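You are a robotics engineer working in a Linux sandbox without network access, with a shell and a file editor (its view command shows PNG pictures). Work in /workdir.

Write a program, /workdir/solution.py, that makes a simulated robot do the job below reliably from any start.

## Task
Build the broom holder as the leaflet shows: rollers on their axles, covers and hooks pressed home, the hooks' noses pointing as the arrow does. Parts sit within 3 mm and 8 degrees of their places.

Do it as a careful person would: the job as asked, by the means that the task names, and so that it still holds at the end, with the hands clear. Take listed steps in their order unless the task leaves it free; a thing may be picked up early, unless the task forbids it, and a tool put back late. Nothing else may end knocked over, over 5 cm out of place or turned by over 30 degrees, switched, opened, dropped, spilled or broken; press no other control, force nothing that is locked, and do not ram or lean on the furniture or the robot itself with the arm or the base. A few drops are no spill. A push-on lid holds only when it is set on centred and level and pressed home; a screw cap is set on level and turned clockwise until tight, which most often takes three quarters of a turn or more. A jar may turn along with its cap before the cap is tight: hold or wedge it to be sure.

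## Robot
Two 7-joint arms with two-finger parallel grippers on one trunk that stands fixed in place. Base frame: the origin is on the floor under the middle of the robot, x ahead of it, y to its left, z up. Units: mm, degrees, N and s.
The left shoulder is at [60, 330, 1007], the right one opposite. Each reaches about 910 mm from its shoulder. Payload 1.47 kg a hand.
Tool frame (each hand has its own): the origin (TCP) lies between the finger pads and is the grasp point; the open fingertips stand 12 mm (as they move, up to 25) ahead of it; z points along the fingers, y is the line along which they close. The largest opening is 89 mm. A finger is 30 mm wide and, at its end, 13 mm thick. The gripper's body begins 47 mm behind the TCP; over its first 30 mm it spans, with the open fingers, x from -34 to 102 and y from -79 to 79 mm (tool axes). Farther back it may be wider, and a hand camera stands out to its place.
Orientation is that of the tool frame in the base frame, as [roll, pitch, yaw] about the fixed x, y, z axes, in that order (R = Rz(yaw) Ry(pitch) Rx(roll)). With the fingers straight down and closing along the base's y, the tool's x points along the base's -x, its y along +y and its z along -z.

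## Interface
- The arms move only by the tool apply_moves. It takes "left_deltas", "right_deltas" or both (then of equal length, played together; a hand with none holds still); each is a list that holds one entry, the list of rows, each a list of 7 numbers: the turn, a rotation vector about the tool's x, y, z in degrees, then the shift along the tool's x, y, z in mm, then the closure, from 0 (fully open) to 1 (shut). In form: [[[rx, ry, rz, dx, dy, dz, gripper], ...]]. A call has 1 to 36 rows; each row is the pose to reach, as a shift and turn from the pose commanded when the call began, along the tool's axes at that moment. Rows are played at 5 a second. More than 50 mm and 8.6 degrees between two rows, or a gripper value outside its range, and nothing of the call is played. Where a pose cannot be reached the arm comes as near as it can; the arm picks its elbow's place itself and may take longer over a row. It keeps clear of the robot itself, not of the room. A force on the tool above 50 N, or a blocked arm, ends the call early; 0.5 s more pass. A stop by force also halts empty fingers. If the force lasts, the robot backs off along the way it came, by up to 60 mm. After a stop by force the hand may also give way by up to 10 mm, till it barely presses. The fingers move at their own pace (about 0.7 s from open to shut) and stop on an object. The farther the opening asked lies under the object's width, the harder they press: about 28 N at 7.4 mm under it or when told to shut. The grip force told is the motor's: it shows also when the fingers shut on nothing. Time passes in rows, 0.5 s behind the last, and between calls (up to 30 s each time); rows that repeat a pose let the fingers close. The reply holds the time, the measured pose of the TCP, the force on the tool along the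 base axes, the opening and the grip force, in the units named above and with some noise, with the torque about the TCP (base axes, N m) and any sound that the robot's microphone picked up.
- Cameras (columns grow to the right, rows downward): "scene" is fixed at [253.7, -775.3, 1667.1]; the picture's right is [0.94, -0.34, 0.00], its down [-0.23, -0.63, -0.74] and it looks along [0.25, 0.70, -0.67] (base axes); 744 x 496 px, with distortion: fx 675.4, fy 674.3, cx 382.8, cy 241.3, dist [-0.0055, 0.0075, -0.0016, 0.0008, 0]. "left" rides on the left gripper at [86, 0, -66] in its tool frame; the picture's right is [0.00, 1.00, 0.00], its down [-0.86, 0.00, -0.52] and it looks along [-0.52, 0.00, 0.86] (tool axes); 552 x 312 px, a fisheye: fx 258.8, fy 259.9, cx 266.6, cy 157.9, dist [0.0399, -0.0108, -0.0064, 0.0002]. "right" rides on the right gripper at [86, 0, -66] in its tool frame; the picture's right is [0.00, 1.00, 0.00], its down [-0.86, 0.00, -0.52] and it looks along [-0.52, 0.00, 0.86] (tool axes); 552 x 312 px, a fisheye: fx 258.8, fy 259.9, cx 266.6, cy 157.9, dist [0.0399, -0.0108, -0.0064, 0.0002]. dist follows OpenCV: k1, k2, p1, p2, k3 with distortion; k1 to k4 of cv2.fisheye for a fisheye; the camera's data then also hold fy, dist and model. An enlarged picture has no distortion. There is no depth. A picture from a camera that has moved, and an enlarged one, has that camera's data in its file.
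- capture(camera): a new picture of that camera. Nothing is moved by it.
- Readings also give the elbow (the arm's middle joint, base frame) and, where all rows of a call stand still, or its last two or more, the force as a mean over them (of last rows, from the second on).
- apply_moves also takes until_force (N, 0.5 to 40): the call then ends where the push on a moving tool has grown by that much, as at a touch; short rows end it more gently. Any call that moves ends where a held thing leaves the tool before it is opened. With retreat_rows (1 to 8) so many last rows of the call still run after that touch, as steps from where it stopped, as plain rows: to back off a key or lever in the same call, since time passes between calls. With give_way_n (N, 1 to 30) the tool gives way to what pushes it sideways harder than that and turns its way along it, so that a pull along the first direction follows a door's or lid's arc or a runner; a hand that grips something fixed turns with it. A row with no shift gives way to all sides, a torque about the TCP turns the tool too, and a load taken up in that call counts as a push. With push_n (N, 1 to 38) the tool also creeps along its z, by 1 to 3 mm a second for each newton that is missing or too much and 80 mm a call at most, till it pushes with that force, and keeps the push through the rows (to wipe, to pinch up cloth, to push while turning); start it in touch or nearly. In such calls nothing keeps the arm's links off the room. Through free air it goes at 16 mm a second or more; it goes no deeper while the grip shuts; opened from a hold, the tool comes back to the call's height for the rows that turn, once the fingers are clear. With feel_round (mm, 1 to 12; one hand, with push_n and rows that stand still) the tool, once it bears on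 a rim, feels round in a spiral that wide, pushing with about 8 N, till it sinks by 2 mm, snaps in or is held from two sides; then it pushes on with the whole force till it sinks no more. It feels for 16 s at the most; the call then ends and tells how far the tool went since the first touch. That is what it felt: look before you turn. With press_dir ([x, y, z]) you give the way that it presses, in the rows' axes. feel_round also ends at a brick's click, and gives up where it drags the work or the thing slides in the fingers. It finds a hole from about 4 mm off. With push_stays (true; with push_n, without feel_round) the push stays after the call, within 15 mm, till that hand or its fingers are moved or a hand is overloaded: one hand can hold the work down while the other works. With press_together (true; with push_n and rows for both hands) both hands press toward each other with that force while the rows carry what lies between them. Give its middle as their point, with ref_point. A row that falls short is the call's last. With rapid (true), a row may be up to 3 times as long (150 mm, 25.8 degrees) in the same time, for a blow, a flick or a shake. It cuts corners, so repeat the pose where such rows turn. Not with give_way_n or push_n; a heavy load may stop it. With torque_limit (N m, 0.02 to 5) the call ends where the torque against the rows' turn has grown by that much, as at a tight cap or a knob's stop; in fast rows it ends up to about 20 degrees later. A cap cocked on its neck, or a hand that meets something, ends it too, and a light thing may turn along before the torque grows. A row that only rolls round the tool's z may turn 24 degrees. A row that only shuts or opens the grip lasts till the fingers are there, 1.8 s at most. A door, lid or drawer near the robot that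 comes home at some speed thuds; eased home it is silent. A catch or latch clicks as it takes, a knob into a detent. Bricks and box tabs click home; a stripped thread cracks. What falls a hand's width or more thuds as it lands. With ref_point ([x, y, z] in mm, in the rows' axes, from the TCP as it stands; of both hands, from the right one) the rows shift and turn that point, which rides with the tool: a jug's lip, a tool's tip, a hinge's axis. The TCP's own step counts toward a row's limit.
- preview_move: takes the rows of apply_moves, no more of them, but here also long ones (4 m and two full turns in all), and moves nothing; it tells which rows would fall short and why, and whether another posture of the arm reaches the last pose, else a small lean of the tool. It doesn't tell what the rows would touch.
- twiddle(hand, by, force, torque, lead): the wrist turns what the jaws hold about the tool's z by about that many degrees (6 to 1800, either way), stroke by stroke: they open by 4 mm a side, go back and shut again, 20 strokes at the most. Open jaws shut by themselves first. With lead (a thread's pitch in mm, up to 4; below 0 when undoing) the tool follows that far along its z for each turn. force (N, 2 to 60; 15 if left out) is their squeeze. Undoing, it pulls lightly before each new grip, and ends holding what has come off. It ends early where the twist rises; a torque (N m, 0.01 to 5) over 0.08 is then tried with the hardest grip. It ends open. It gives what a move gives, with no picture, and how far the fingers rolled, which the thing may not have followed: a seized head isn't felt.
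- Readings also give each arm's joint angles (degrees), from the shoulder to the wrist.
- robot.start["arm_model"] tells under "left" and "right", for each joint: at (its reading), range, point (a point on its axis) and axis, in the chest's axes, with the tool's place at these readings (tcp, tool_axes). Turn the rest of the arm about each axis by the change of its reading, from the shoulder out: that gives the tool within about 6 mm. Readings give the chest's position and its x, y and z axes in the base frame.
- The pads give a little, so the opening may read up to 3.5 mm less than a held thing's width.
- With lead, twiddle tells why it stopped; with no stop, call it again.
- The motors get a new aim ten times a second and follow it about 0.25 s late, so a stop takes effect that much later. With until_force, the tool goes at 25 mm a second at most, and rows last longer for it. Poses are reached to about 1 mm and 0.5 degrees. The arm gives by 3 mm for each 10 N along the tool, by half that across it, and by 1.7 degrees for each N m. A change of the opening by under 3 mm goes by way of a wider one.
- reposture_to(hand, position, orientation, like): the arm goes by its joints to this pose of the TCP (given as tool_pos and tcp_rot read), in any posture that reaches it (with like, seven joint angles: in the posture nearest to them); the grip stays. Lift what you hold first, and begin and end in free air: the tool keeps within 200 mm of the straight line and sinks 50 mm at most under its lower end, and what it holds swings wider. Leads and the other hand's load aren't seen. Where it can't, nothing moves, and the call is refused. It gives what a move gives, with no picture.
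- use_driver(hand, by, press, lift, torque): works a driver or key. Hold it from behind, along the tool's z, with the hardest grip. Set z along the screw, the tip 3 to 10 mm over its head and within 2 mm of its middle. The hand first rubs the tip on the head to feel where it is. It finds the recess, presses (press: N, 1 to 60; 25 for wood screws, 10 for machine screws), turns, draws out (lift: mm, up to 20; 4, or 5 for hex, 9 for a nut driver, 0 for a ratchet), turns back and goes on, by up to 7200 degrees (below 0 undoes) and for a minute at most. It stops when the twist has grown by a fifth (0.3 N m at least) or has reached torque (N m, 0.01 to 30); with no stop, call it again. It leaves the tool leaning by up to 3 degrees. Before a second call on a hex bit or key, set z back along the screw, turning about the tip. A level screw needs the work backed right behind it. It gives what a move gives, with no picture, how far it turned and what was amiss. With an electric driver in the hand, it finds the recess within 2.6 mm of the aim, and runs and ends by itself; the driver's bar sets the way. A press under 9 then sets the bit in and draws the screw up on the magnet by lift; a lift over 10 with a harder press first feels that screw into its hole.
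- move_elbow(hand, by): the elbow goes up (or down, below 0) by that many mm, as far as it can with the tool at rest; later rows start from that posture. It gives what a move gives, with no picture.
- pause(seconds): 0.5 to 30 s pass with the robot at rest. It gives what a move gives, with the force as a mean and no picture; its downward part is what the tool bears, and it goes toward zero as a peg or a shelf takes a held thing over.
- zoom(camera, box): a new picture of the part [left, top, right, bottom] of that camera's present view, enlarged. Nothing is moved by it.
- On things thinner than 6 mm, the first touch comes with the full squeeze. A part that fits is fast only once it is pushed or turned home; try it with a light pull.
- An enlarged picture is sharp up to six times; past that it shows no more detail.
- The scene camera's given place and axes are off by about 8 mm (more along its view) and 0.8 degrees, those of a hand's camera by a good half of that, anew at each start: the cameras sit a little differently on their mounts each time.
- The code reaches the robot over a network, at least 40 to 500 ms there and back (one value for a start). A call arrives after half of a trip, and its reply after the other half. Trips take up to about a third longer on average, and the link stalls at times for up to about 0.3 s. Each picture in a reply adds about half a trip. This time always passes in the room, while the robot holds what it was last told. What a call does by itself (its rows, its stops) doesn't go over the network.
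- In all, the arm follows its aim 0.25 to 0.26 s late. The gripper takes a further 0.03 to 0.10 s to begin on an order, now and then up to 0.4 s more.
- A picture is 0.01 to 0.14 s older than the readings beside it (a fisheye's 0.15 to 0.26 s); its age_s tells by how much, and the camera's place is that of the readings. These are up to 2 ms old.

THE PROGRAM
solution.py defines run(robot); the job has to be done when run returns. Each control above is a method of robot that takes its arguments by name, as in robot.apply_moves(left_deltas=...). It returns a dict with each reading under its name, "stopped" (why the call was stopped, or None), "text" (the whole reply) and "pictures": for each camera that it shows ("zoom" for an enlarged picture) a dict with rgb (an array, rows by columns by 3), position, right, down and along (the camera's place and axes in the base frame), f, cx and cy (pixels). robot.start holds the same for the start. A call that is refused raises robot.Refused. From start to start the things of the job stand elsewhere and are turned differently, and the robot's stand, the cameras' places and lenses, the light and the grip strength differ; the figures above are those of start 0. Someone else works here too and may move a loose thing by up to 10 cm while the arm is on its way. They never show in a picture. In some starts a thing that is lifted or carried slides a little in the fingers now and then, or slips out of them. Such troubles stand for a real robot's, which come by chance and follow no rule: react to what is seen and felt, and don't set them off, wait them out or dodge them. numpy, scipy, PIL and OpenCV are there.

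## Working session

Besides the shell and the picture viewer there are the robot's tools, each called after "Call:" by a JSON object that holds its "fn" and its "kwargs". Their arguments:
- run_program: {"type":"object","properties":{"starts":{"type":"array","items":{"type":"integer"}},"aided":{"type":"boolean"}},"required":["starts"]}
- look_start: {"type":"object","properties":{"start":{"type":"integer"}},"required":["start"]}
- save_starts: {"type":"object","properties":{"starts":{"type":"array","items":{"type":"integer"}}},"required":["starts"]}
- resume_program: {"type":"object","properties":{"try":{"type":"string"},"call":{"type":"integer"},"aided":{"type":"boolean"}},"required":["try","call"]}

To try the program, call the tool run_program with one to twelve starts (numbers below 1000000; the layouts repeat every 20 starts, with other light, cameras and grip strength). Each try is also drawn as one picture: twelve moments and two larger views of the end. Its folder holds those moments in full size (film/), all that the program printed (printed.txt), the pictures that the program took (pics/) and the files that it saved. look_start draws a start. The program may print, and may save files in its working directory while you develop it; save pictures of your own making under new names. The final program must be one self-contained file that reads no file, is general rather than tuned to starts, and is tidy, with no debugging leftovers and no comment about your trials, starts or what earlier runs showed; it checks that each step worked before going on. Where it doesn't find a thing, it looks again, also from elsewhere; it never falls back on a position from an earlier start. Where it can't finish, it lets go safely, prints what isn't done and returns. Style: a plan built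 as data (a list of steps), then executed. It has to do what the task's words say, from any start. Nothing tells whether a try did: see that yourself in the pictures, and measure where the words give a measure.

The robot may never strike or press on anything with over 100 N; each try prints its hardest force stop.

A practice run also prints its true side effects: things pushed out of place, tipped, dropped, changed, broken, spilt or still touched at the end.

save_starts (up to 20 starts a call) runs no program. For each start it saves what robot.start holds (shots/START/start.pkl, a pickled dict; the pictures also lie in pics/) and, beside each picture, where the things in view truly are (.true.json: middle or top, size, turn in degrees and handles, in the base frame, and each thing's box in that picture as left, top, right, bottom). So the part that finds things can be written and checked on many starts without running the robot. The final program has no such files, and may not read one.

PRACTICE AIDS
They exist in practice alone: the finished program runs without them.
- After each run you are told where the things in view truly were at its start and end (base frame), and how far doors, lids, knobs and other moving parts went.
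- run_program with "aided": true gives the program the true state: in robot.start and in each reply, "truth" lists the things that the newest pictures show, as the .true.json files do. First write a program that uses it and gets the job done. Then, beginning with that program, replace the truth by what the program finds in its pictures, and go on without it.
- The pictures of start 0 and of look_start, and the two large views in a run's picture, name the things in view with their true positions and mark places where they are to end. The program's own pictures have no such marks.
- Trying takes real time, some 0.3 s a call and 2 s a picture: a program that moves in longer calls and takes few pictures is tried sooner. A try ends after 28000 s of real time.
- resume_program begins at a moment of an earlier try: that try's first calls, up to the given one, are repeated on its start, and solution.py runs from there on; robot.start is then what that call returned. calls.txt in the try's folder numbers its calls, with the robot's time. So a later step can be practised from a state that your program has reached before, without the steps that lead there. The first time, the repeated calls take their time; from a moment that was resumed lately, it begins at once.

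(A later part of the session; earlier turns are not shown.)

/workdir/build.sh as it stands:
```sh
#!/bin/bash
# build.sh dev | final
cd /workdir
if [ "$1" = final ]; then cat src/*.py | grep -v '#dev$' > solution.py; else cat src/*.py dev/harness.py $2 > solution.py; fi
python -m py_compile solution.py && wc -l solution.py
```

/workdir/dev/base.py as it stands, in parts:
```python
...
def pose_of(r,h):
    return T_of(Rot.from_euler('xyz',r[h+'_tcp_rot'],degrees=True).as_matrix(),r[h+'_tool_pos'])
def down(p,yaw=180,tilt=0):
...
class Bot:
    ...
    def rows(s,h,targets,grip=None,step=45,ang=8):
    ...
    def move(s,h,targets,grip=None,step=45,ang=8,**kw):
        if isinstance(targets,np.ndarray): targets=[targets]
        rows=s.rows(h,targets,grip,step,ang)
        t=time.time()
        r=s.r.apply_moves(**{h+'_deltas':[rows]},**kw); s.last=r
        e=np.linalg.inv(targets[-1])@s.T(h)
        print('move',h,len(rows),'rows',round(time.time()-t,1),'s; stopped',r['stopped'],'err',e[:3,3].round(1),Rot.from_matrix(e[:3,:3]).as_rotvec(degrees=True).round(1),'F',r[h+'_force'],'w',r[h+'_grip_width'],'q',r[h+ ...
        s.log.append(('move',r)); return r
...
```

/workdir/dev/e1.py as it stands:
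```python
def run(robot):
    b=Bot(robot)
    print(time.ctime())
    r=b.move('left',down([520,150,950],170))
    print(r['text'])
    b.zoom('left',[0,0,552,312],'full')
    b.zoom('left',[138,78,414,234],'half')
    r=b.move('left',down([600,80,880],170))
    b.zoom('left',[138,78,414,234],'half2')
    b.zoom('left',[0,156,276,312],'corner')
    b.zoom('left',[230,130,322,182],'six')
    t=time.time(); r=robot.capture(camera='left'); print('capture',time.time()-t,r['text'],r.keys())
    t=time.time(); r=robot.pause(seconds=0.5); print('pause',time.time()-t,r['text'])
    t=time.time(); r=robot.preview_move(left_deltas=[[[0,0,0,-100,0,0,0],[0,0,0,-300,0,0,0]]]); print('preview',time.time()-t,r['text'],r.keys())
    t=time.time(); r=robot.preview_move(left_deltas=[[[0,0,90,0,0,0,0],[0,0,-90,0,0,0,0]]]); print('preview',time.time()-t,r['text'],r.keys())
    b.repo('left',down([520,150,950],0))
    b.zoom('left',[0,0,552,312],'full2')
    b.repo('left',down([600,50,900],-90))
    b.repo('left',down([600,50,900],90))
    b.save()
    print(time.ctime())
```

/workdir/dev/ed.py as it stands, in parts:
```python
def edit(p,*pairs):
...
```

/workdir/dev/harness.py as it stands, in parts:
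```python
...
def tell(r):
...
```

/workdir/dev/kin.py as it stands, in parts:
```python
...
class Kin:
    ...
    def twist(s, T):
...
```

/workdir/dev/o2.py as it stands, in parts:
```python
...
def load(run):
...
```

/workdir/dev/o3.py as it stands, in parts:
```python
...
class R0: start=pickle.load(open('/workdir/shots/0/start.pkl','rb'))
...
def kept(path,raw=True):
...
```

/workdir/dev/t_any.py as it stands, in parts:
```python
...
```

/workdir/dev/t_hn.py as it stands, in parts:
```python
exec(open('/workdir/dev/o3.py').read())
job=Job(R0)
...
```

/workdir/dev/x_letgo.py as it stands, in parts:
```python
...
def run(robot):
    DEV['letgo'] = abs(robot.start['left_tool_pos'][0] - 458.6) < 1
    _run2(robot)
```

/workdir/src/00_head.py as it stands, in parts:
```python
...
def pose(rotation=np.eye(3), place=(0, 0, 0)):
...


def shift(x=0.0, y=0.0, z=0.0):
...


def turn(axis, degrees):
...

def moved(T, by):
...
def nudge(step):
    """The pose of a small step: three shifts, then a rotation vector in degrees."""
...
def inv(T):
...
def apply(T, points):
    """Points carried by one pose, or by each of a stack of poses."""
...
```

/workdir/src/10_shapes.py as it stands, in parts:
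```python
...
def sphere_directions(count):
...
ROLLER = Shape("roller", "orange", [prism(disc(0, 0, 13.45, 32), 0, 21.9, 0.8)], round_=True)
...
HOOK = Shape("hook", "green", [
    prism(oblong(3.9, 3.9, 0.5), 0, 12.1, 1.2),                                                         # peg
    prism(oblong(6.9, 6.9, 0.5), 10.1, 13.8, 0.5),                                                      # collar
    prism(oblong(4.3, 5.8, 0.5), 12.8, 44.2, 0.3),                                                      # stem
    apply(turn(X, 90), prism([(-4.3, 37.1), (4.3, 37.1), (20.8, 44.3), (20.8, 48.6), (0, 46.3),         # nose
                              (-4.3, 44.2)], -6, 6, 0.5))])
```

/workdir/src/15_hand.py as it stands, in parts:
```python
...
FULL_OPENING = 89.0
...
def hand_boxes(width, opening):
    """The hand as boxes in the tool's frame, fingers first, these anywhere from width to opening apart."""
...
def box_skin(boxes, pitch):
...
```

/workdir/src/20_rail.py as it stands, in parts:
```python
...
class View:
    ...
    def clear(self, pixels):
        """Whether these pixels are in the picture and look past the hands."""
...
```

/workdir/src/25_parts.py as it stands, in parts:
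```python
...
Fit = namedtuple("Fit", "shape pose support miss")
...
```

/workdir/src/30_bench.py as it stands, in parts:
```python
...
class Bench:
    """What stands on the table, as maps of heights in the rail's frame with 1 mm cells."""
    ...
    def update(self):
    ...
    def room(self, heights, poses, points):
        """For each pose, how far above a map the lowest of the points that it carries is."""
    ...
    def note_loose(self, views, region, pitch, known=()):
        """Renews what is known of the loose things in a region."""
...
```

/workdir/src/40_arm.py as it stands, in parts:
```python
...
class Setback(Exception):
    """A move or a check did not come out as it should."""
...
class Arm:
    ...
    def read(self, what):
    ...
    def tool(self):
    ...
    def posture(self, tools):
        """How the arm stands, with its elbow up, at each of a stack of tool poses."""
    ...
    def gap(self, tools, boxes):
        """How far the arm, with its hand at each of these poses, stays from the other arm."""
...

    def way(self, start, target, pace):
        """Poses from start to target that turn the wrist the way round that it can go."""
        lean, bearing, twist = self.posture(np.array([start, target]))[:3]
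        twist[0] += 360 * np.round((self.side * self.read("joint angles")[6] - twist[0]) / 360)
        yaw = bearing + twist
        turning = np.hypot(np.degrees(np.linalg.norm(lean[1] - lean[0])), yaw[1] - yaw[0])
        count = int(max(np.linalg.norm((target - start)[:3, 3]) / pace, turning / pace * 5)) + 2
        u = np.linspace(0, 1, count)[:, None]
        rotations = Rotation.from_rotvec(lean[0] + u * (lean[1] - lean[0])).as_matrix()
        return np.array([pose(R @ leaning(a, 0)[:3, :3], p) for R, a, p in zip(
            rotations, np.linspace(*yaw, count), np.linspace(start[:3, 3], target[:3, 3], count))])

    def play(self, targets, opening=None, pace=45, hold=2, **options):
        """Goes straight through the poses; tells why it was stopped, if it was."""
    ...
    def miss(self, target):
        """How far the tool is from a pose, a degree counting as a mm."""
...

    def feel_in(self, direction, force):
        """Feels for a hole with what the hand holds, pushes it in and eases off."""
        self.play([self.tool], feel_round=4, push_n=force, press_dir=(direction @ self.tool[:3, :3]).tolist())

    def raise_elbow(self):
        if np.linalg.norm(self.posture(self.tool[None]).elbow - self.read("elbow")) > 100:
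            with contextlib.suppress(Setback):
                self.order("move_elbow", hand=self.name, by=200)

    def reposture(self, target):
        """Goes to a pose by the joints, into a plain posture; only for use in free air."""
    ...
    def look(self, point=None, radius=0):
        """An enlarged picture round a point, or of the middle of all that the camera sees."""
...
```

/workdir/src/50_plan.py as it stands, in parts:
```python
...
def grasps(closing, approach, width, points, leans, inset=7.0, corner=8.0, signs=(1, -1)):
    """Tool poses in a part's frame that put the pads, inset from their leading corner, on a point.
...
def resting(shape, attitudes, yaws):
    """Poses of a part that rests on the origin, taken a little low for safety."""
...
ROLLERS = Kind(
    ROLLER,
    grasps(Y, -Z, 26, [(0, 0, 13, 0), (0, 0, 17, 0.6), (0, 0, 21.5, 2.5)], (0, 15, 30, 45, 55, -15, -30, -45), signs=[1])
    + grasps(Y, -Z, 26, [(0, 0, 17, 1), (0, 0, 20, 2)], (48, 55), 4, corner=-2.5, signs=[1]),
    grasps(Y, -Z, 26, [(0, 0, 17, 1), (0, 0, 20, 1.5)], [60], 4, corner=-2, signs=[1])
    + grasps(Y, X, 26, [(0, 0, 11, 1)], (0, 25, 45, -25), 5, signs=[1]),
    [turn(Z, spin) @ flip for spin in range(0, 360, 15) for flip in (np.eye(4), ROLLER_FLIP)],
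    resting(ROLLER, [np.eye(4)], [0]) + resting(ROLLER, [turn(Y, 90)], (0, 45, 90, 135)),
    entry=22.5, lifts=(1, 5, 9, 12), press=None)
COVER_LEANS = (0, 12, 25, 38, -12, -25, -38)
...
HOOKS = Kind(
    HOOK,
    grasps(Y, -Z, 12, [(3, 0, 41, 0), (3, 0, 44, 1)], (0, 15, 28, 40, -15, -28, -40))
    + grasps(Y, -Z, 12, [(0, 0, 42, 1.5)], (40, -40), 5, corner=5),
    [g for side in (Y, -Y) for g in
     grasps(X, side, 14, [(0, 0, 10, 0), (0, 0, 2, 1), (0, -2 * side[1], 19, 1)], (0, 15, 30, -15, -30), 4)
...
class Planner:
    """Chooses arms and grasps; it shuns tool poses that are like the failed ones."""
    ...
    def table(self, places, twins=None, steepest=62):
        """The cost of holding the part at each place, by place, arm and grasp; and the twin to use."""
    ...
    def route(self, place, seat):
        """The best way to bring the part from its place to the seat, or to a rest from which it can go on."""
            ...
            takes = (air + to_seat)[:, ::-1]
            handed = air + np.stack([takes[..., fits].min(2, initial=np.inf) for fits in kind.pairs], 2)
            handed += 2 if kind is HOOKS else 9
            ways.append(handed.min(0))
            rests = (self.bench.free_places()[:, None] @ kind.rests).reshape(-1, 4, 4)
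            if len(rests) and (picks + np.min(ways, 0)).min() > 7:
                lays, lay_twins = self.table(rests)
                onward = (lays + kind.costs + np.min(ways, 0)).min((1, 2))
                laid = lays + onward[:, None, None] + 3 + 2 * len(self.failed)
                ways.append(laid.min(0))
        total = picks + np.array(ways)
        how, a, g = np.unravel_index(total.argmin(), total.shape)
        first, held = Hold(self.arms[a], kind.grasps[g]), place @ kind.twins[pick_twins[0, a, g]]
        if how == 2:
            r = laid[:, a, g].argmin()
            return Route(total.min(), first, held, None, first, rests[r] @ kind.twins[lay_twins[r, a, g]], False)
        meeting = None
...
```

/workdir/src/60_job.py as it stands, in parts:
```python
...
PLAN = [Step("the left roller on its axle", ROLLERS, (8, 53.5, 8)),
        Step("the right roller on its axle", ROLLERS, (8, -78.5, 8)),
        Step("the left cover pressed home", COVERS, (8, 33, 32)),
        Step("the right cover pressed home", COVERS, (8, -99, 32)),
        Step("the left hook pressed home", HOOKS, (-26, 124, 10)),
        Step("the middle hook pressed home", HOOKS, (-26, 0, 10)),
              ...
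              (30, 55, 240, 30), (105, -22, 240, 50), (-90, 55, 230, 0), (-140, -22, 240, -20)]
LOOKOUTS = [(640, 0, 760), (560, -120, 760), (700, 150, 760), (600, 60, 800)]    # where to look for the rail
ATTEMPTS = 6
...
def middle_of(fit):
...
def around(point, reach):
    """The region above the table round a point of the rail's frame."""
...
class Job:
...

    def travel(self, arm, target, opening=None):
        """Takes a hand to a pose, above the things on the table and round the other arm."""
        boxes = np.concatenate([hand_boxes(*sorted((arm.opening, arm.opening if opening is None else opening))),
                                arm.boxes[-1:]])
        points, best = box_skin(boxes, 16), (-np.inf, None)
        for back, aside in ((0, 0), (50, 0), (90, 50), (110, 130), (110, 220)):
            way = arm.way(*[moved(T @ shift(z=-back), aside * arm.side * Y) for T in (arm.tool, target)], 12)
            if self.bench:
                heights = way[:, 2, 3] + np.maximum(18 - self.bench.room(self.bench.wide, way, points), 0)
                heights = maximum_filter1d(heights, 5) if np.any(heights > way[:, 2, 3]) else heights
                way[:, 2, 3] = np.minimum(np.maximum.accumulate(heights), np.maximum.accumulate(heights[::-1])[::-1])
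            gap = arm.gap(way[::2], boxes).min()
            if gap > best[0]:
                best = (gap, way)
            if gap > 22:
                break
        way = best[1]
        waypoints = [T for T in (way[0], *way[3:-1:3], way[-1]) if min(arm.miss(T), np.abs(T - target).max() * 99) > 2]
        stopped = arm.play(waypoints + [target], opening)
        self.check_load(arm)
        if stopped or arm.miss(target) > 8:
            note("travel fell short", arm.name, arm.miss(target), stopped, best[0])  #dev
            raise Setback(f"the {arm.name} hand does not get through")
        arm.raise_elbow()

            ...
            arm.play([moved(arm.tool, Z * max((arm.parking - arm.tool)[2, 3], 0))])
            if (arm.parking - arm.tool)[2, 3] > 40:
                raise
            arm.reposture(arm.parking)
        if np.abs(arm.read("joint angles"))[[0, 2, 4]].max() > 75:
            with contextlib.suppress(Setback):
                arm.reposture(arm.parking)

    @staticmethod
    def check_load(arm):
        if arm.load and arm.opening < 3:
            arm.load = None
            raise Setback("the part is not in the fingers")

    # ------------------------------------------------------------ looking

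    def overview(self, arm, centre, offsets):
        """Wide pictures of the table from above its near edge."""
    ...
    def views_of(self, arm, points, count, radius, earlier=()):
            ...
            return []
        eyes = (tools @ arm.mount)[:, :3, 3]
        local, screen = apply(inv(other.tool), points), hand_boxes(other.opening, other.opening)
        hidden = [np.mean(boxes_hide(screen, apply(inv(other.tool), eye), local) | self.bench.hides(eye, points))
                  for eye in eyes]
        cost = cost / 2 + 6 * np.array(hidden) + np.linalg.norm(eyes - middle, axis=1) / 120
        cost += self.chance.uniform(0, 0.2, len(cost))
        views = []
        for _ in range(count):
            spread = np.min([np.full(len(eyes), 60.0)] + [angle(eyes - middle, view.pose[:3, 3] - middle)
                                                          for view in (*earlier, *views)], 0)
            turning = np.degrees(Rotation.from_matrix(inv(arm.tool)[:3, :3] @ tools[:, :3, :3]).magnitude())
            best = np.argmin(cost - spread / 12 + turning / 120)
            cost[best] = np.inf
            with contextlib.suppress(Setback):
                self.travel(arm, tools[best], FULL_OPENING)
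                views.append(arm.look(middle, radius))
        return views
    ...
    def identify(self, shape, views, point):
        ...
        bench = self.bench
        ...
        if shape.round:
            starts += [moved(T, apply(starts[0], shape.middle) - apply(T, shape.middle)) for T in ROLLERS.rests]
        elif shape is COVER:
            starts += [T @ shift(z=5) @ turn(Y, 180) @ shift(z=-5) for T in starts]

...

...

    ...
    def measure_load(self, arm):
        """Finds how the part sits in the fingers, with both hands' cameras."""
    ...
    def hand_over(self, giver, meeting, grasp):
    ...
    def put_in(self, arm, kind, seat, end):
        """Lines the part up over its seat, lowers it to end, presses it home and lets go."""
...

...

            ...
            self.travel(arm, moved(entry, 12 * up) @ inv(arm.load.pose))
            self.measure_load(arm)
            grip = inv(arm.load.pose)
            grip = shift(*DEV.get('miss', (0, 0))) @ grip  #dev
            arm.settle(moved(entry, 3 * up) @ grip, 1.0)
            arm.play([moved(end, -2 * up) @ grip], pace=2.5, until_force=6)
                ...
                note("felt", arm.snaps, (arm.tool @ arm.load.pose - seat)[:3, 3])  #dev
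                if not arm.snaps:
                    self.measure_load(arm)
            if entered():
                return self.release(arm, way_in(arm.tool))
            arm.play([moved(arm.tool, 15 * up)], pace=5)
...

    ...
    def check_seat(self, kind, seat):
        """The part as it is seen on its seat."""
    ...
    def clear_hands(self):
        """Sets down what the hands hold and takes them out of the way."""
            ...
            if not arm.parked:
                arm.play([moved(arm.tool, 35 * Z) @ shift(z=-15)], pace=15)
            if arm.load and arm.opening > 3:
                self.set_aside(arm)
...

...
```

View /tmp/a.png

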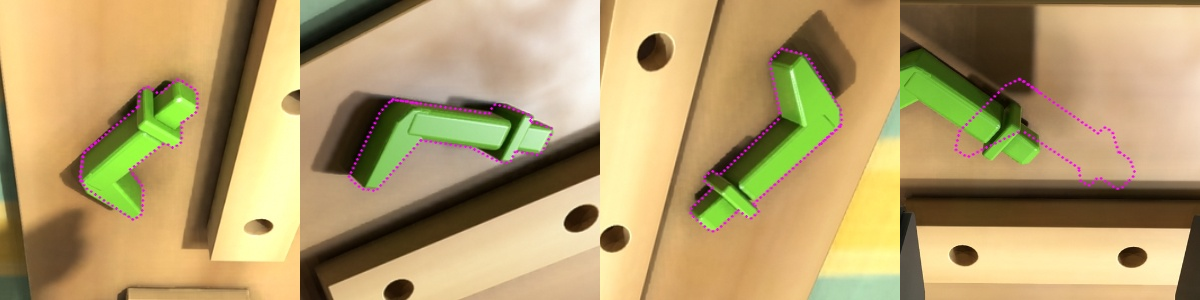

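```bash
cd /workdir; cp -r src src_014; cat > /tmp/e.py <<'E'
exec(open('/workdir/dev/ed.py').read())
edit('40_arm.py',
("""        twist[0] += 360 * np.round((self.side * self.read("joint angles")[6] - twist[0]) / 360)
""","""        if abs(twist[0]) > 155:
            twist[0] += 360 * np.round((self.side * self.read("joint angles")[6] - twist[0]) / 360)
"""))
edit('60_job.py',
(("    def travel(self, arm, target, opening=None):","    @staticmethod\n    def check_load"),
'''    def free_way(self, arm, start, target, opening=None):
        """Poses that lead a hand above the things on the table and round the other arm, if there are any."""
        boxes = np.concatenate([hand_boxes(*sorted((arm.opening, arm.opening if opening is None else opening))),
                                arm.boxes[-1:]])
        points, best = box_skin(boxes, 16), (0.5, None)
        for back, aside in DETOURS:
            way = arm.way(*[moved(T @ shift(z=-back), aside * arm.side * Y) for T in (start, target)], 12)
            if self.bench:
                heights = way[:, 2, 3] + np.maximum(18 - self.bench.room(self.bench.wide, way, points), 0)
                heights = maximum_filter1d(heights, 5) if np.any(heights > way[:, 2, 3]) else heights
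                way[:, 2, 3] = np.minimum(np.maximum.accumulate(heights), np.maximum.accumulate(heights[::-1])[::-1])
            ease = arm.ease(np.concatenate([np.linspace(start, way[0], 6), way[1::2], np.linspace(way[-1], target, 6)]),
                            boxes)
            if ease > best[0]:
                best = (ease, [way[0], *way[3:-1:3], way[-1]])
            if ease > 0.9:
                break
        note("way", arm.name, best[0], back, aside) if back else None  #dev
        return best[1]

    def travel(self, arm, target, opening=None):
        """Takes a hand to a pose, if need be by way of its parking place."""
        way = self.free_way(arm, arm.tool, target, opening)
        if not way:
            legs = [self.free_way(arm, *ends, opening) for ends in ((arm.tool, arm.parking), (arm.parking, target))]
            if not all(legs):
                raise Setback(f"there is no free way for the {arm.name} hand")
            way = [*legs[0], arm.parking, *legs[1]]
        way = [T for T in way if min(arm.miss(T), np.abs(T - target).max() * 99) > 2]
        stopped = arm.play(way + [target], opening)
        self.check_load(arm)
        if stopped or arm.miss(target) > 8:
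            note("travel fell short", arm.name, arm.miss(target), stopped)  #dev
            raise Setback(f"the {arm.name} hand does not get through")
        arm.raise_elbow()

    def park(self, arm):
        """Takes a hand to its side of the robot, and unwinds joints that have wandered."""
        if arm.parked:
            return
        for mover in (arm, arm.other) * 3:
            if self.free_way(arm, arm.tool, arm.parking) or mover.parked:
                break
            mover.back_off()
        try:
            self.travel(arm, arm.parking, None if arm.load else FULL_OPENING)
        except Setback:
            if not arm.other.parked:
                raise
            arm.play([moved(arm.tool, Z * max((arm.parking - arm.tool)[2, 3], 0))])
            if (arm.parking - arm.tool)[2, 3] > 40:
                raise
            arm.reposture(arm.parking)
        if np.abs(arm.read("joint angles"))[[0, 2, 4]].max() > 75:
            with contextlib.suppress(Setback):
                arm.reposture(arm.parking)

'''),
("""LOOKOUTS = [""","""DETOURS = [(0, 0), (50, 0), (0, 70), (90, 50), (40, 150), (110, 130), (110, 220)]    # back along the tool, and aside
LOOKOUTS = ["""),
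("""        for _ in range(count):
            spread = np.min(""","""        for _ in range(count + 8):
            if len(views) == count or not np.isfinite(cost).any():
                break
            spread = np.min("""),
("""            with contextlib.suppress(Setback):
                self.travel(arm, tools[best], FULL_OPENING)
                views.append(arm.look(middle, radius))
""","""            if other.parked or self.free_way(arm, tools[best], arm.parking, FULL_OPENING):
                with contextlib.suppress(Setback):
                    self.travel(arm, tools[best], FULL_OPENING)
                    views.append(arm.look(middle, radius))
"""),
("""            self.measure_load(arm)
            grip = inv(arm.load.pose)
""","""            self.measure_load(arm)
            self.park(arm.other)
            grip = inv(arm.load.pose)
"""),
("""                if not arm.snaps:
                    self.measure_load(arm)
""","""                if not arm.snaps:
                    self.measure_load(arm)
                    self.park(arm.other)
"""),
("""                arm.play([moved(arm.tool, 35 * Z) @ shift(z=-15)], pace=15)
""","""                arm.back_off()
"""))
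edit('40_arm.py',
("""    def way(self, start""",'''    def ease(self, way, boxes):
        """1 if the arm follows the poses with room to spare, less where it is stretched or near the other arm.

        It may be as near as it is at the ends of the way, but has to draw away in between."""
        gaps, stretch = self.gap(way, boxes), self.posture(way).stretch
        gone = np.r_[0, np.cumsum(np.linalg.norm(np.diff(way[:, :3, 3], axis=0), axis=1))]
        wanted = np.clip(np.minimum(gaps[0] + gone / 10, gaps[-1] + (gone[-1] - gone) / 10), 4, 22)
        return min(np.min(gaps / wanted), 1 - (stretch.max() - max(622, stretch[0])) / 30, 1)

    def way(self, start'''),
("""    def feel_in(self""",'''    def back_off(self):
        """A short move up and back, or whichever way leads clear of the other arm."""
        ways = sphere_directions(200)[:100]
        gaps = [self.gap(np.array([moved(self.tool, step * way) for way in ways]), self.boxes) for step in (20, 40)]
        way = ways[np.argmax(np.minimum(gaps, 30).sum(0) + 4 * ways @ (2 * Z - self.tool[:3, 2]))]
        self.play([moved(self.tool, 40 * way)], pace=15)

    def feel_in(self'''))
E
python /tmp/e.py; cat > dev/t_hand.py <<'E'
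exec(open('/workdir/dev/o3.py').read())
import copy
LOG=[]
def note(*a):
    if a[0] in('way',): LOG.append(a[1:])
def keep(*a): pass
def show(f): return ''
def truth(f): return ''
DEV={}
class Fake:
    Refused=KeyError
    def __init__(s): s.start=copy.deepcopy(R0.start); s.n=0; s.mingap=99
    def apply_moves(s,**kw):
        h='left' if 'left_deltas' in kw else 'right'; arm=job.arms[h=='right']; rows=kw[h+'_deltas'][0]; s.n+=1
        Ts=np.array([arm.tool@nudge(np.r_[r[3:6],r[:3]]) for r in rows]); T=Ts[-1]
        if len(rows)>8: s.mingap=min(s.mingap,arm.gap(Ts,arm.boxes).min())
        p=arm.posture(T[None]); w=max((1-rows[-1][6])*89, 12 if rows[-1][6]>0.95 else 0)
        return {h+'_tool_pos':T[:3,3],h+'_tcp_rot':Rotation.from_matrix(T[:3,:3]).as_euler('xyz',degrees=True),h+'_grip_width':w,h+'_elbow':p.elbow[0],
                h+'_joint angles':[0,0,0,0,0,0,arm.side*p.twist[0]],'text':'','stopped':None}
class V:
    def __init__(s,arm): s.pose=arm.tool@arm.mount
Arm.look=lambda s,*a: V(s)
def refine(shape,T,*a,**k): return Fit(shape,T,1,0)
Job.check_load=staticmethod(lambda arm: None)
rng=np.random.default_rng(int(sys.argv[1]))
for trial in range(int(sys.argv[2])):
    F=Fake(); job=Job(F); rx,ry=rng.choice([590,640,690,740]),rng.choice([-80,-30,20,70,120]); si=rng.integers(4,7)
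    for a in job.arms: a.play([a.parking])
    B=job.bench=Bench(shift(rx,ry,762)); B.mounted=[Fit(s.kind.shape,B.rail@shift(*s.seat),1,0) for s in PLAN[:si]]; B.update()
    seat=B.rail@shift(*PLAN[si].seat)
    T=resting(HOOK,[turn(X,92.3*rng.choice([1,-1]))],[rng.uniform(0,360)])[0]
    place=B.rail@shift(-100,rng.uniform(-300,200),1.5)@T
    r=Planner(B,job.arms,HOOKS,[]).route(place,seat); LOG.clear(); F.mingap=99; F.n=0; t=time.time()
    if not r.seated: print(rx,ry,si,tell(r)); continue
    arm,g=r.first; msg='ok'; info=''
    try:
        arm.play([moved(r.pick@g.tool,30*Z)],g.width); arm.load=Fit(HOOK,inv(g.tool),1,0)
        if r.meeting is not None:
            job.hand_over(arm,r.meeting,r.last.grasp)
        arm=r.last.arm; arm.snaps=1
        job.put_in(arm,HOOKS,seat,r.end); job.check_seat(HOOKS,seat); job.clear_hands()
    except Setback as e:
        msg=str(e); import traceback; msg+=' '+str([f.name for f in traceback.extract_tb(e.__traceback__)][1:])
        try: job.clear_hands()
        except Setback as e: msg+=' STUCK '+str(e)
    print(rx,ry,si,tell(r),msg,'calls',F.n,'mingap',round(F.mingap),round(time.time()-t),'s',[(a[0][0],round(a[1],1),*a[2:]) for a in LOG],flush=True)
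E
(python dev/t_hand.py 1 25 > /tmp/h1.txt 2>&1 &  python dev/t_hand.py 2 25 > /tmp/h2.txt 2>&1; wait); cat /tmp/h1.txt /tmp/h2.txt | cut -c1-330 | sed 's/np.float64//g'
```

```text
640 20 6 8.2 l:47  REST lean 2/2 z 768
590 -30 6 4.7 l:83 HAND r:15 seat lean 2/15 z 772 ok calls 24 mingap 22 2 s [('r', (1.0), 50, 0)]
690 20 4 6.3 l:68 HAND r:17 seat lean 2/40 z 772 ok calls 25 mingap 20 2 s [('r', (1.0), 50, 0)]
740 -30 5 5.2 r:47 HAND l:16 seat lean 2/28 z 772 ok calls 24 mingap 33 2 s []
740 -80 5 7.8 r:83 HAND l:5 seat lean 2/28 z 772 ok calls 24 mingap 23 2 s [('l', (1.0), 50, 0)]
590 70 4 4.7 l:83 HAND r:16 seat lean 2/28 z 772 ok calls 25 mingap 23 2 s [('r', (1.0), 50, 0)]
690 120 4 4.2 r:47 HAND l:14 seat lean 2/0 z 772 ok calls 24 mingap 29 2 s []
690 -80 4 4.4 r:47 HAND l:15 seat lean 2/15 z 772 ok calls 24 mingap 39 2 s []
640 70 5 5.9 l:32 HAND r:4 seat lean 2/15 z 772 ok calls 24 mingap 22 2 s [('r', (1.0), 50, 0)]
640 -80 6 5.4 r:32 HAND l:17 seat lean 2/40 z 772 ok calls 25 mingap 22 3 s [('l', (1.0), 50, 0)]
640 70 6 4.4 r:32 HAND l:15 seat lean 2/15 z 772 ok calls 24 mingap 22 2 s [('l', (1.0), 50, 0)]
640 120 5 6.3 l:32 HAND r:4 seat lean 2/15 z 772 ok calls 25 mingap 22 2 s []
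590 -80 5 4.1 r:32 HAND l:15 seat lean 2/15 z 772 ok calls 24 mingap 22 2 s [('l', (0.9), 50, 0), ('r', 1, 40, 150)]
740 -80 5 5.8 r:47 HAND l:16 seat lean 2/28 z 772 ok calls 24 mingap 36 2 s [('l', 1, 50, 0)]
590 120 6 4.0 r:32 HAND l:15 seat lean 2/15 z 772 ok calls 24 mingap 22 2 s [('l', (1.0), 50, 0), ('r', 1, 40, 150)]
690 -30 6 7.1 r:68 HAND l:6 seat lean 2/40 z 772 ok calls 25 mingap 24 2 s [('r', 1, 50, 0), ('r', 1, 50, 0)]
640 120 6 4.0 l:83 HAND r:15 seat lean 2/15 z 772 ok calls 24 mingap 22 2 s [('r', (1.0), 50, 0), ('l', 1, 40, 150)]
740 120 6 6.4 r:32 HAND l:16 seat lean 2/28 z 772 ok calls 24 mingap 23 2 s [('r', 1, 50, 0)]
640 120 6 5.7 r:68 HAND l:4 seat lean 2/15 z 772 ok calls 24 mingap 34 2 s []
640 70 5 5.9 l:32 HAND r:4 seat lean 2/15 z 772 ok calls 24 mingap 22 2 s [('r', (1.0), 50, 0)]
590 70 4 5.4 l:83 HAND r:16 seat lean 2/28 z 772 ok calls 25 mingap 23 2 s [('r', (1.0), 50, 0)]
740 120 4 inf l:0  seat lean 92/0 z 772 ok calls 15 mingap 33 1 s []
590 -30 6 5.8 r:68 HAND l:6 seat lean 2/40 z 772 ok calls 25 mingap 22 3 s [('l', (1.0), 50, 0), ('r', (1.0), 50, 0), ('r', (1.0), 50, 0), ('r', 1, 50, 0), ('r', 1, 50, 0), ('r', 1, 50, 0)]
690 -30 5 5.6 l:84 HAND r:16 seat lean 13/28 z 772 ok calls 24 mingap 39 2 s []
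690 -80 5 5.8 r:47 HAND l:16 seat lean 2/28 z 772 ok calls 24 mingap 36 2 s [('l', 1, 50, 0)]
740 -30 4 9.6 r:79 HAND l:23 seat lean 17/28 z 772 ok calls 25 mingap 38 2 s [('l', (1.0), 50, 0), ('r', (1.0), 50, 0)]
640 70 6 4.1 r:47 HAND l:15 seat lean 2/15 z 772 ok calls 24 mingap 24 2 s [('l', 1, 50, 0)]
690 -30 4 4.4 r:32 HAND l:14 seat lean 2/0 z 772 ok calls 24 mingap 23 2 s []
690 20 6 7.3 r:58 HAND l:23 seat lean 17/28 z 772 ok calls 24 mingap 16 2 s []
740 120 6 5.5 r:47 HAND l:16 seat lean 2/28 z 772 ok calls 24 mingap 34 2 s [('l', 1, 50, 0), ('r', 1, 50, 0)]
640 -30 5 4.2 r:32 HAND l:15 seat lean 2/15 z 772 ok calls 24 mingap 22 2 s [('l', (1.0), 50, 0)]
740 -30 6 inf l:0  seat lean 92/0 z 772 ok calls 15 mingap 48 1 s [('r', 1, 50, 0)]
690 -80 5 4.6 l:83 HAND r:16 seat lean 2/28 z 772 ok calls 24 mingap 22 2 s []
690 70 5 4.4 r:32 HAND l:15 seat lean 2/15 z 772 ok calls 24 mingap 22 2 s [('l', (1.0), 50, 0)]
690 20 6 4.5 r:32 HAND l:16 seat lean 2/28 z 772 ok calls 24 mingap 23 2 s []
640 120 5 4.2 r:32 HAND l:15 seat lean 2/15 z 772 ok calls 24 mingap 22 2 s [('l', (1.0), 50, 0)]
590 70 5 5.4 l:68 HAND r:15 seat lean 2/15 z 772 ok calls 24 mingap 37 2 s [('r', 1, 50, 0), ('l', 1, 40, 150)]
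640 -80 5 6.0 r:68 HAND l:4 seat lean 2/15 z 772 ok calls 24 mingap 25 2 s [('l', 1, 50, 0)]
640 120 4 8.0 l:47  REST lean 2/2 z 768
740 20 4 4.8 r:47 HAND l:14 seat lean 2/0 z 772 ok calls 24 mingap 38 2 s [('l', 1, 50, 0)]
740 -80 5 7.1 r:68 HAND l:6 seat lean 2/40 z 772 ok calls 24 mingap 30 2 s []
590 -80 6 5.0 r:32 HAND l:16 seat lean 2/28 z 772 ok calls 25 mingap 22 2 s []
690 20 5 6.6 l:32 HAND r:4 seat lean 2/15 z 772 ok calls 24 mingap 22 2 s [('l', 1, 50, 0)]
740 70 4 5.8 r:32 HAND l:15 seat lean 2/15 z 772 ok calls 24 mingap 22 2 s [('l', (1.0), 50, 0)]
690 120 5 5.8 l:68 HAND r:16 seat lean 2/28 z 772 ok calls 25 mingap 36 2 s [('r', 1, 50, 0)]
590 -80 6 4.4 l:83 HAND r:15 seat lean 2/15 z 772 ok calls 24 mingap 22 2 s [('r', (1.0), 50, 0)]
590 -80 4 4.0 l:83 HAND r:15 seat lean 2/15 z 772 ok calls 24 mingap 22 2 s [('r', (1.0), 50, 0), ('l', 1, 40, 150)]
690 -80 6 6.3 l:84 HAND r:15 seat lean 13/15 z 772 ok calls 24 mingap 35 2 s []
640 -30 4 5.3 l:83 HAND r:16 seat lean 2/28 z 772 ok calls 24 mingap 22 2 s []
740 20 5 7.9 l:89 HAND r:16 seat lean 13/28 z 772 ok calls 24 mingap 32 2 s [('l', 1, 50, 0)]
```

```bash
cd /workdir; cat > /tmp/t.py <<'E'
src=open('/workdir/dev/t_hand.py').read(); exec(src[:src.index('rng=np.random')])
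for s in range(20):
    R0.start=pickle.load(open(f'/workdir/shots/{s}/start.pkl','rb'))
    F=Fake(); job=Job(F); LOG.clear()
    try: job.clear_hands(); m='ok'
    except Setback as e: m=str(e)
    print(s,m,F.n,round(F.mingap),LOG)
E
python /tmp/t.py; grep -A1 "examine roller" runs/014_start16/log.txt | cut -c1-120
cat > /tmp/t2.py <<'E'
exec(open('/workdir/dev/o3.py').read())
job=Job(R0)
for k in sys.argv[1:]:
    f,V,B,t,d=kept(glob.glob(f'/workdir/runs/014_start16/k{int(k):03d}_*.pkl')[0])
    B.note_loose(V,around(apply(inv(B.rail),middle_of(f)),45),2,[f])
    seat=B.rail@shift(*PLAN[len(B.mounted)].seat); P=Planner(B,job.arms,ROLLERS,[])
    picks=P.table([f.pose])[0][0]
    seats=np.array([seat @ shift(z=lift) for lift in ROLLERS.lifts]); puts=P.table(seats,steepest=57)[0].min(0)
    print(k,'axis',f.pose[:3,2],'loose near',int((np.linalg.norm(B.loose['orange']-apply(inv(B.rail),middle_of(f)),axis=1)<45).sum()),tell(P.route(f.pose,seat)))
    for a in (0,1): print('  ',[(i,round(picks[a,i],1),round(puts[a,i],1)) for i in range(len(ROLLERS.grasps)) if np.isfinite(picks[a,i])])
E
python /tmp/t2.py 1 3 9 11 13 | sed 's/np.float64//g'
```

```text
0 ok 4 99 []
1 ok 4 99 []
2 ok 4 99 []
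3 ok 4 99 []
4 ok 4 99 []
5 ok 4 99 []
6 ok 4 99 []
7 ok 4 99 []
8 ok 4 99 []
9 ok 4 99 []
10 ok 4 99 []
11 ok 4 99 []
12 ok 4 99 []
13 ok 4 99 []
14 ok 4 99 []
15 ok 4 99 []
16 ok 4 99 []
17 ok 4 99 []
18 ok 4 99 []
19 ok 4 99 []
# examine roller [506.4 319.2 765.2] sup 0.93 miss 0.17 at [505.7 318.9 762.2] tilt 89 | err [-0.3 -0.1  0.2] true tilt 
# kept 1
--
# examine roller [491.1  -1.2 775.9] sup 0.92 miss 0.19 at [491.1  -1.6 774.4] tilt 90 | err [0.1 0.4 0.4] true tilt 90
# kept 3
--
# examine roller [ 444.9 -169.   772.7] sup 0.94 miss 0.16 at [ 443.2 -172.7  773.3] tilt 1 | err [0.2 0.3 0.3] true til
# kept 5
--
# examine roller [489.1   1.1 776.4] sup 0.87 miss 0.24 at [489.2   1.1 774.3] tilt 89 | err [0.2 0.1 0.3] true tilt 90
# kept 9
--
# examine roller [ 490.9 -235.6  774.8] sup 0.85 miss 0.20 at [ 491.  -239.7  773.9] tilt 90 | err [-0.   0.3 -0.1] true
# kept 11
--
# examine roller [ 490.3 -236.5  775.1] sup 0.84 miss 0.18 at [ 490.4 -241.   774.5] tilt 90 | err [ 0.4 -0.   0.5] true
# kept 13
--
# examine roller [ 490.5 -156.7  771.8] sup 0.87 miss 0.18 at [ 490.1 -160.2  773.3] tilt 0 | err [ 0.1 -0.2  0.3] true 
# kept 15
1 axis [-0.12  0.99  0.01] loose near 0 12.7 l:30  REST lean 8/0 z 774
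   [(30, (0.3), (inf))]
   []
3 axis [-0.    1.    0.01] loose near 0 12.3 r:30  REST lean 6/0 z 774
   [(30, (0.0), (inf))]
   [(30, (0.0), (inf))]
9 axis [-0.72 -0.69  0.01] loose near 0 12.4 r:30  REST lean 4/0 z 774
   [(30, (0.2), (inf)), (31, (1.1), (inf)), (32, (2.2), (inf)), (33, (0.7), (inf))]
   [(30, (0.0), (inf)), (33, (0.8), (inf))]
11 axis [ 1.    0.   -0.01] loose near 0 12.4 r:30  REST lean 4/0 z 774
   [(31, (1.5), (inf)), (32, (2.0), (inf)), (33, (2.2), (inf))]
   [(30, (0.0), (inf)), (31, (2.0), (inf)), (33, (0.8), (inf))]
13 axis [1. 0. 0.] loose near 0 11.4 r:29  REST lean 30/60 z 761
   [(28, (1.6), (inf)), (29, (1.6), (inf)), (31, (0.5), (inf)), (32, (1.7), (inf)), (33, (1.2), (inf))]
   [(28, (0.8), (inf)), (29, (0.8), (inf)), (30, (0.0), (inf)), (31, (1.7), (inf)), (33, (0.2), (inf))]
```

```bash
cd /workdir; cat > /tmp/e.py <<'E'
exec(open('/workdir/dev/ed.py').read())
edit('50_plan.py',
("""    grasps(Y, -Z, 26, [(0, 0, 17, 1), (0, 0, 20, 1.5)], [60], 4, corner=-2, signs=[1])
    + grasps(Y, X, 26, [(0, 0, 11, 1)], (0, 25, 45, -25), 5, signs=[1]),
""","""    grasps(Y, X, 26, [(0, 0, 11, 1), (0, 0, 16, 1), (0, 0, 21, 1.5)], (0, 15, 28, -15, -28), 4, signs=[1]),
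"""),
("""    resting(ROLLER, [np.eye(4)], [0]) + resting(ROLLER, [turn(Y, 90)], (0, 45, 90, 135)),
""","""    resting(ROLLER, [np.eye(4)], [0]) + resting(ROLLER, [turn(Y, 30)], range(0, 360, 45)),
"""),
("""                laid = lays + onward""","""                if kind is ROLLERS:    # set down aslant, a roller tips onto its end, as in its first rest
                    onward = np.repeat(onward[::len(kind.rests)], len(kind.rests))
                laid = lays + onward"""))
edit('60_job.py',
("""            starts += [moved(T, apply(starts[0], shape.middle) - apply(T, shape.middle)) for T in ROLLERS.rests]
""","""            starts += [moved(T, apply(starts[0], shape.middle) - apply(T, shape.middle))
                       for T in (np.eye(4), *resting(shape, [turn(Y, 90)], (0, 45, 90, 135)))]
"""))
E
python /tmp/e.py;  python /tmp/t2.py 1 3 9 11 13 | sed 's/np.float64//g' | cut -c1-250; python dev/t_any.py "[(600,-60),(730,100)]" rl
```

```text
1 axis [-0.12  0.99  0.01] loose near 0 9.7 l:34  REST lean 16/45 z 767
   [(28, (0.2), (inf)), (29, (2.0), (inf)), (31, (1.5), (inf)), (33, (0.2), (inf)), (34, (2.0), (inf)), (38, (0.2), (inf)), (39, (1.9), (inf))]
   []
3 axis [-0.    1.    0.01] loose near 0 8.4 r:34  REST lean 16/45 z 767
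   [(28, (0.0), (inf)), (29, (0.7), (inf)), (30, (3.0), (inf)), (31, (0.3), (inf)), (32, (0.7), (inf)), (33, (0.0), (inf)), (34, (0.7), (inf)), (35, (2.9), (inf)), (36, (0.3), (inf)), (37, (0.7), (inf)), (38, (0.0), (inf)), (39, (0.7), (inf)), (40, (
   [(28, (0.0), (inf)), (29, (0.8), (inf)), (30, (2.5), (inf)), (31, (0.2), (inf)), (32, (1.2), (inf)), (33, (0.0), (inf)), (34, (0.8), (inf)), (35, (2.5), (inf)), (36, (0.2), (inf)), (37, (1.1), (inf)), (38, (0.0), (inf)), (39, (0.9), (inf)), (40, (
9 axis [-0.72 -0.69  0.01] loose near 0 7.7 l:34  REST lean 15/45 z 767
   [(28, (0.2), (inf)), (29, (0.5), (inf)), (30, (1.0), (inf)), (31, (0.2), (inf)), (32, (0.4), (inf)), (33, (0.2), (inf)), (34, (0.5), (inf)), (35, (1.0), (inf)), (36, (0.2), (inf)), (37, (0.5), (inf)), (38, (0.2), (inf)), (39, (0.5), (inf)), (40, (
   [(28, (0.0), (inf)), (29, (0.6), (inf)), (30, (1.4), (inf)), (31, (0.1), (inf)), (32, (0.9), (inf)), (33, (0.0), (inf)), (34, (0.6), (inf)), (35, (1.4), (inf)), (36, (0.1), (inf)), (37, (1.0), (inf)), (38, (0.0), (inf)), (39, (0.6), (inf)), (40, (
11 axis [ 1.    0.   -0.01] loose near 0 7.9 l:35  REST lean 28/32 z 767
   [(28, (1.1), (inf)), (29, (1.5), (inf)), (30, (1.0), (inf)), (31, (2.4), (inf)), (32, (1.7), (inf)), (33, (1.0), (inf)), (34, (1.4), (inf)), (35, (0.9), (inf)), (36, (2.5), (inf)), (37, (1.8), (inf)), (38, (0.9), (inf)), (39, (1.3), (inf)), (40, (
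   [(28, (0.0), (inf)), (31, (0.1), (inf)), (32, (0.4), (inf)), (33, (0.0), (inf)), (36, (0.1), (inf)), (37, (0.4), (inf)), (38, (0.0), (inf)), (41, (0.1), (inf)), (42, (0.4), (inf))]
13 axis [1. 0. 0.] loose near 0 7.5 l:35  REST lean 28/32 z 767
   [(29, (0.7), (inf)), (30, (0.5), (inf)), (31, (1.5), (inf)), (32, (1.1), (inf)), (34, (0.6), (inf)), (35, (0.5), (inf)), (36, (1.6), (inf)), (37, (1.2), (inf)), (39, (0.5), (inf)), (40, (0.5), (inf)), (41, (1.7), (inf)), (42, (1.2), (inf))]
   [(28, (0.0), (inf)), (29, (1.5), (inf)), (31, (0.1), (inf)), (32, (0.3), (inf)), (33, (0.0), (inf)), (34, (1.5), (inf)), (36, (0.1), (inf)), (37, (0.3), (inf)), (38, (0.0), (inf)), (39, (1.6), (inf)), (41, (0.1), (inf)), (42, (0.3), (inf))]
rl 600 -60 7.9 l:34  REST lean 15/45 z 767 5.4
rl 600 -60 7.9 l:34  REST lean 15/45 z 767 4.8
rl 600 -60 7.9 l:25  seat lean 35/55 z 782 4.4
rl 600 -60 7.8 l:34  REST lean 15/45 z 767 5.7
rl 600 -60 8.0 l:34  REST lean 15/45 z 767 4.9
rl 600 -60 7.9 r:34  REST lean 15/45 z 767 4.1
rl 730 100 9.6 l:34  REST lean 15/45 z 767 2.8
rl 730 100 9.5 l:34  REST lean 15/45 z 767 2.7
rl 730 100 8.3 l:25  seat lean 35/55 z 782 3.0
rl 730 100 8.3 l:25  seat lean 35/55 z 782 3.1
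rl 730 100 9.4 l:34  REST lean 15/45 z 767 3.0
rl 730 100 9.6 l:34  REST lean 15/45 z 767 2.9
['VmHWM:\t  248468 kB\n']
```

```bash
cd /workdir; ./build.sh dev; df -h /workdir | tail -1; du -sh runs
```

```text
1690 solution.py
/dev/vda        252G  2.7G   79G   4% /
1.2G	runs
```

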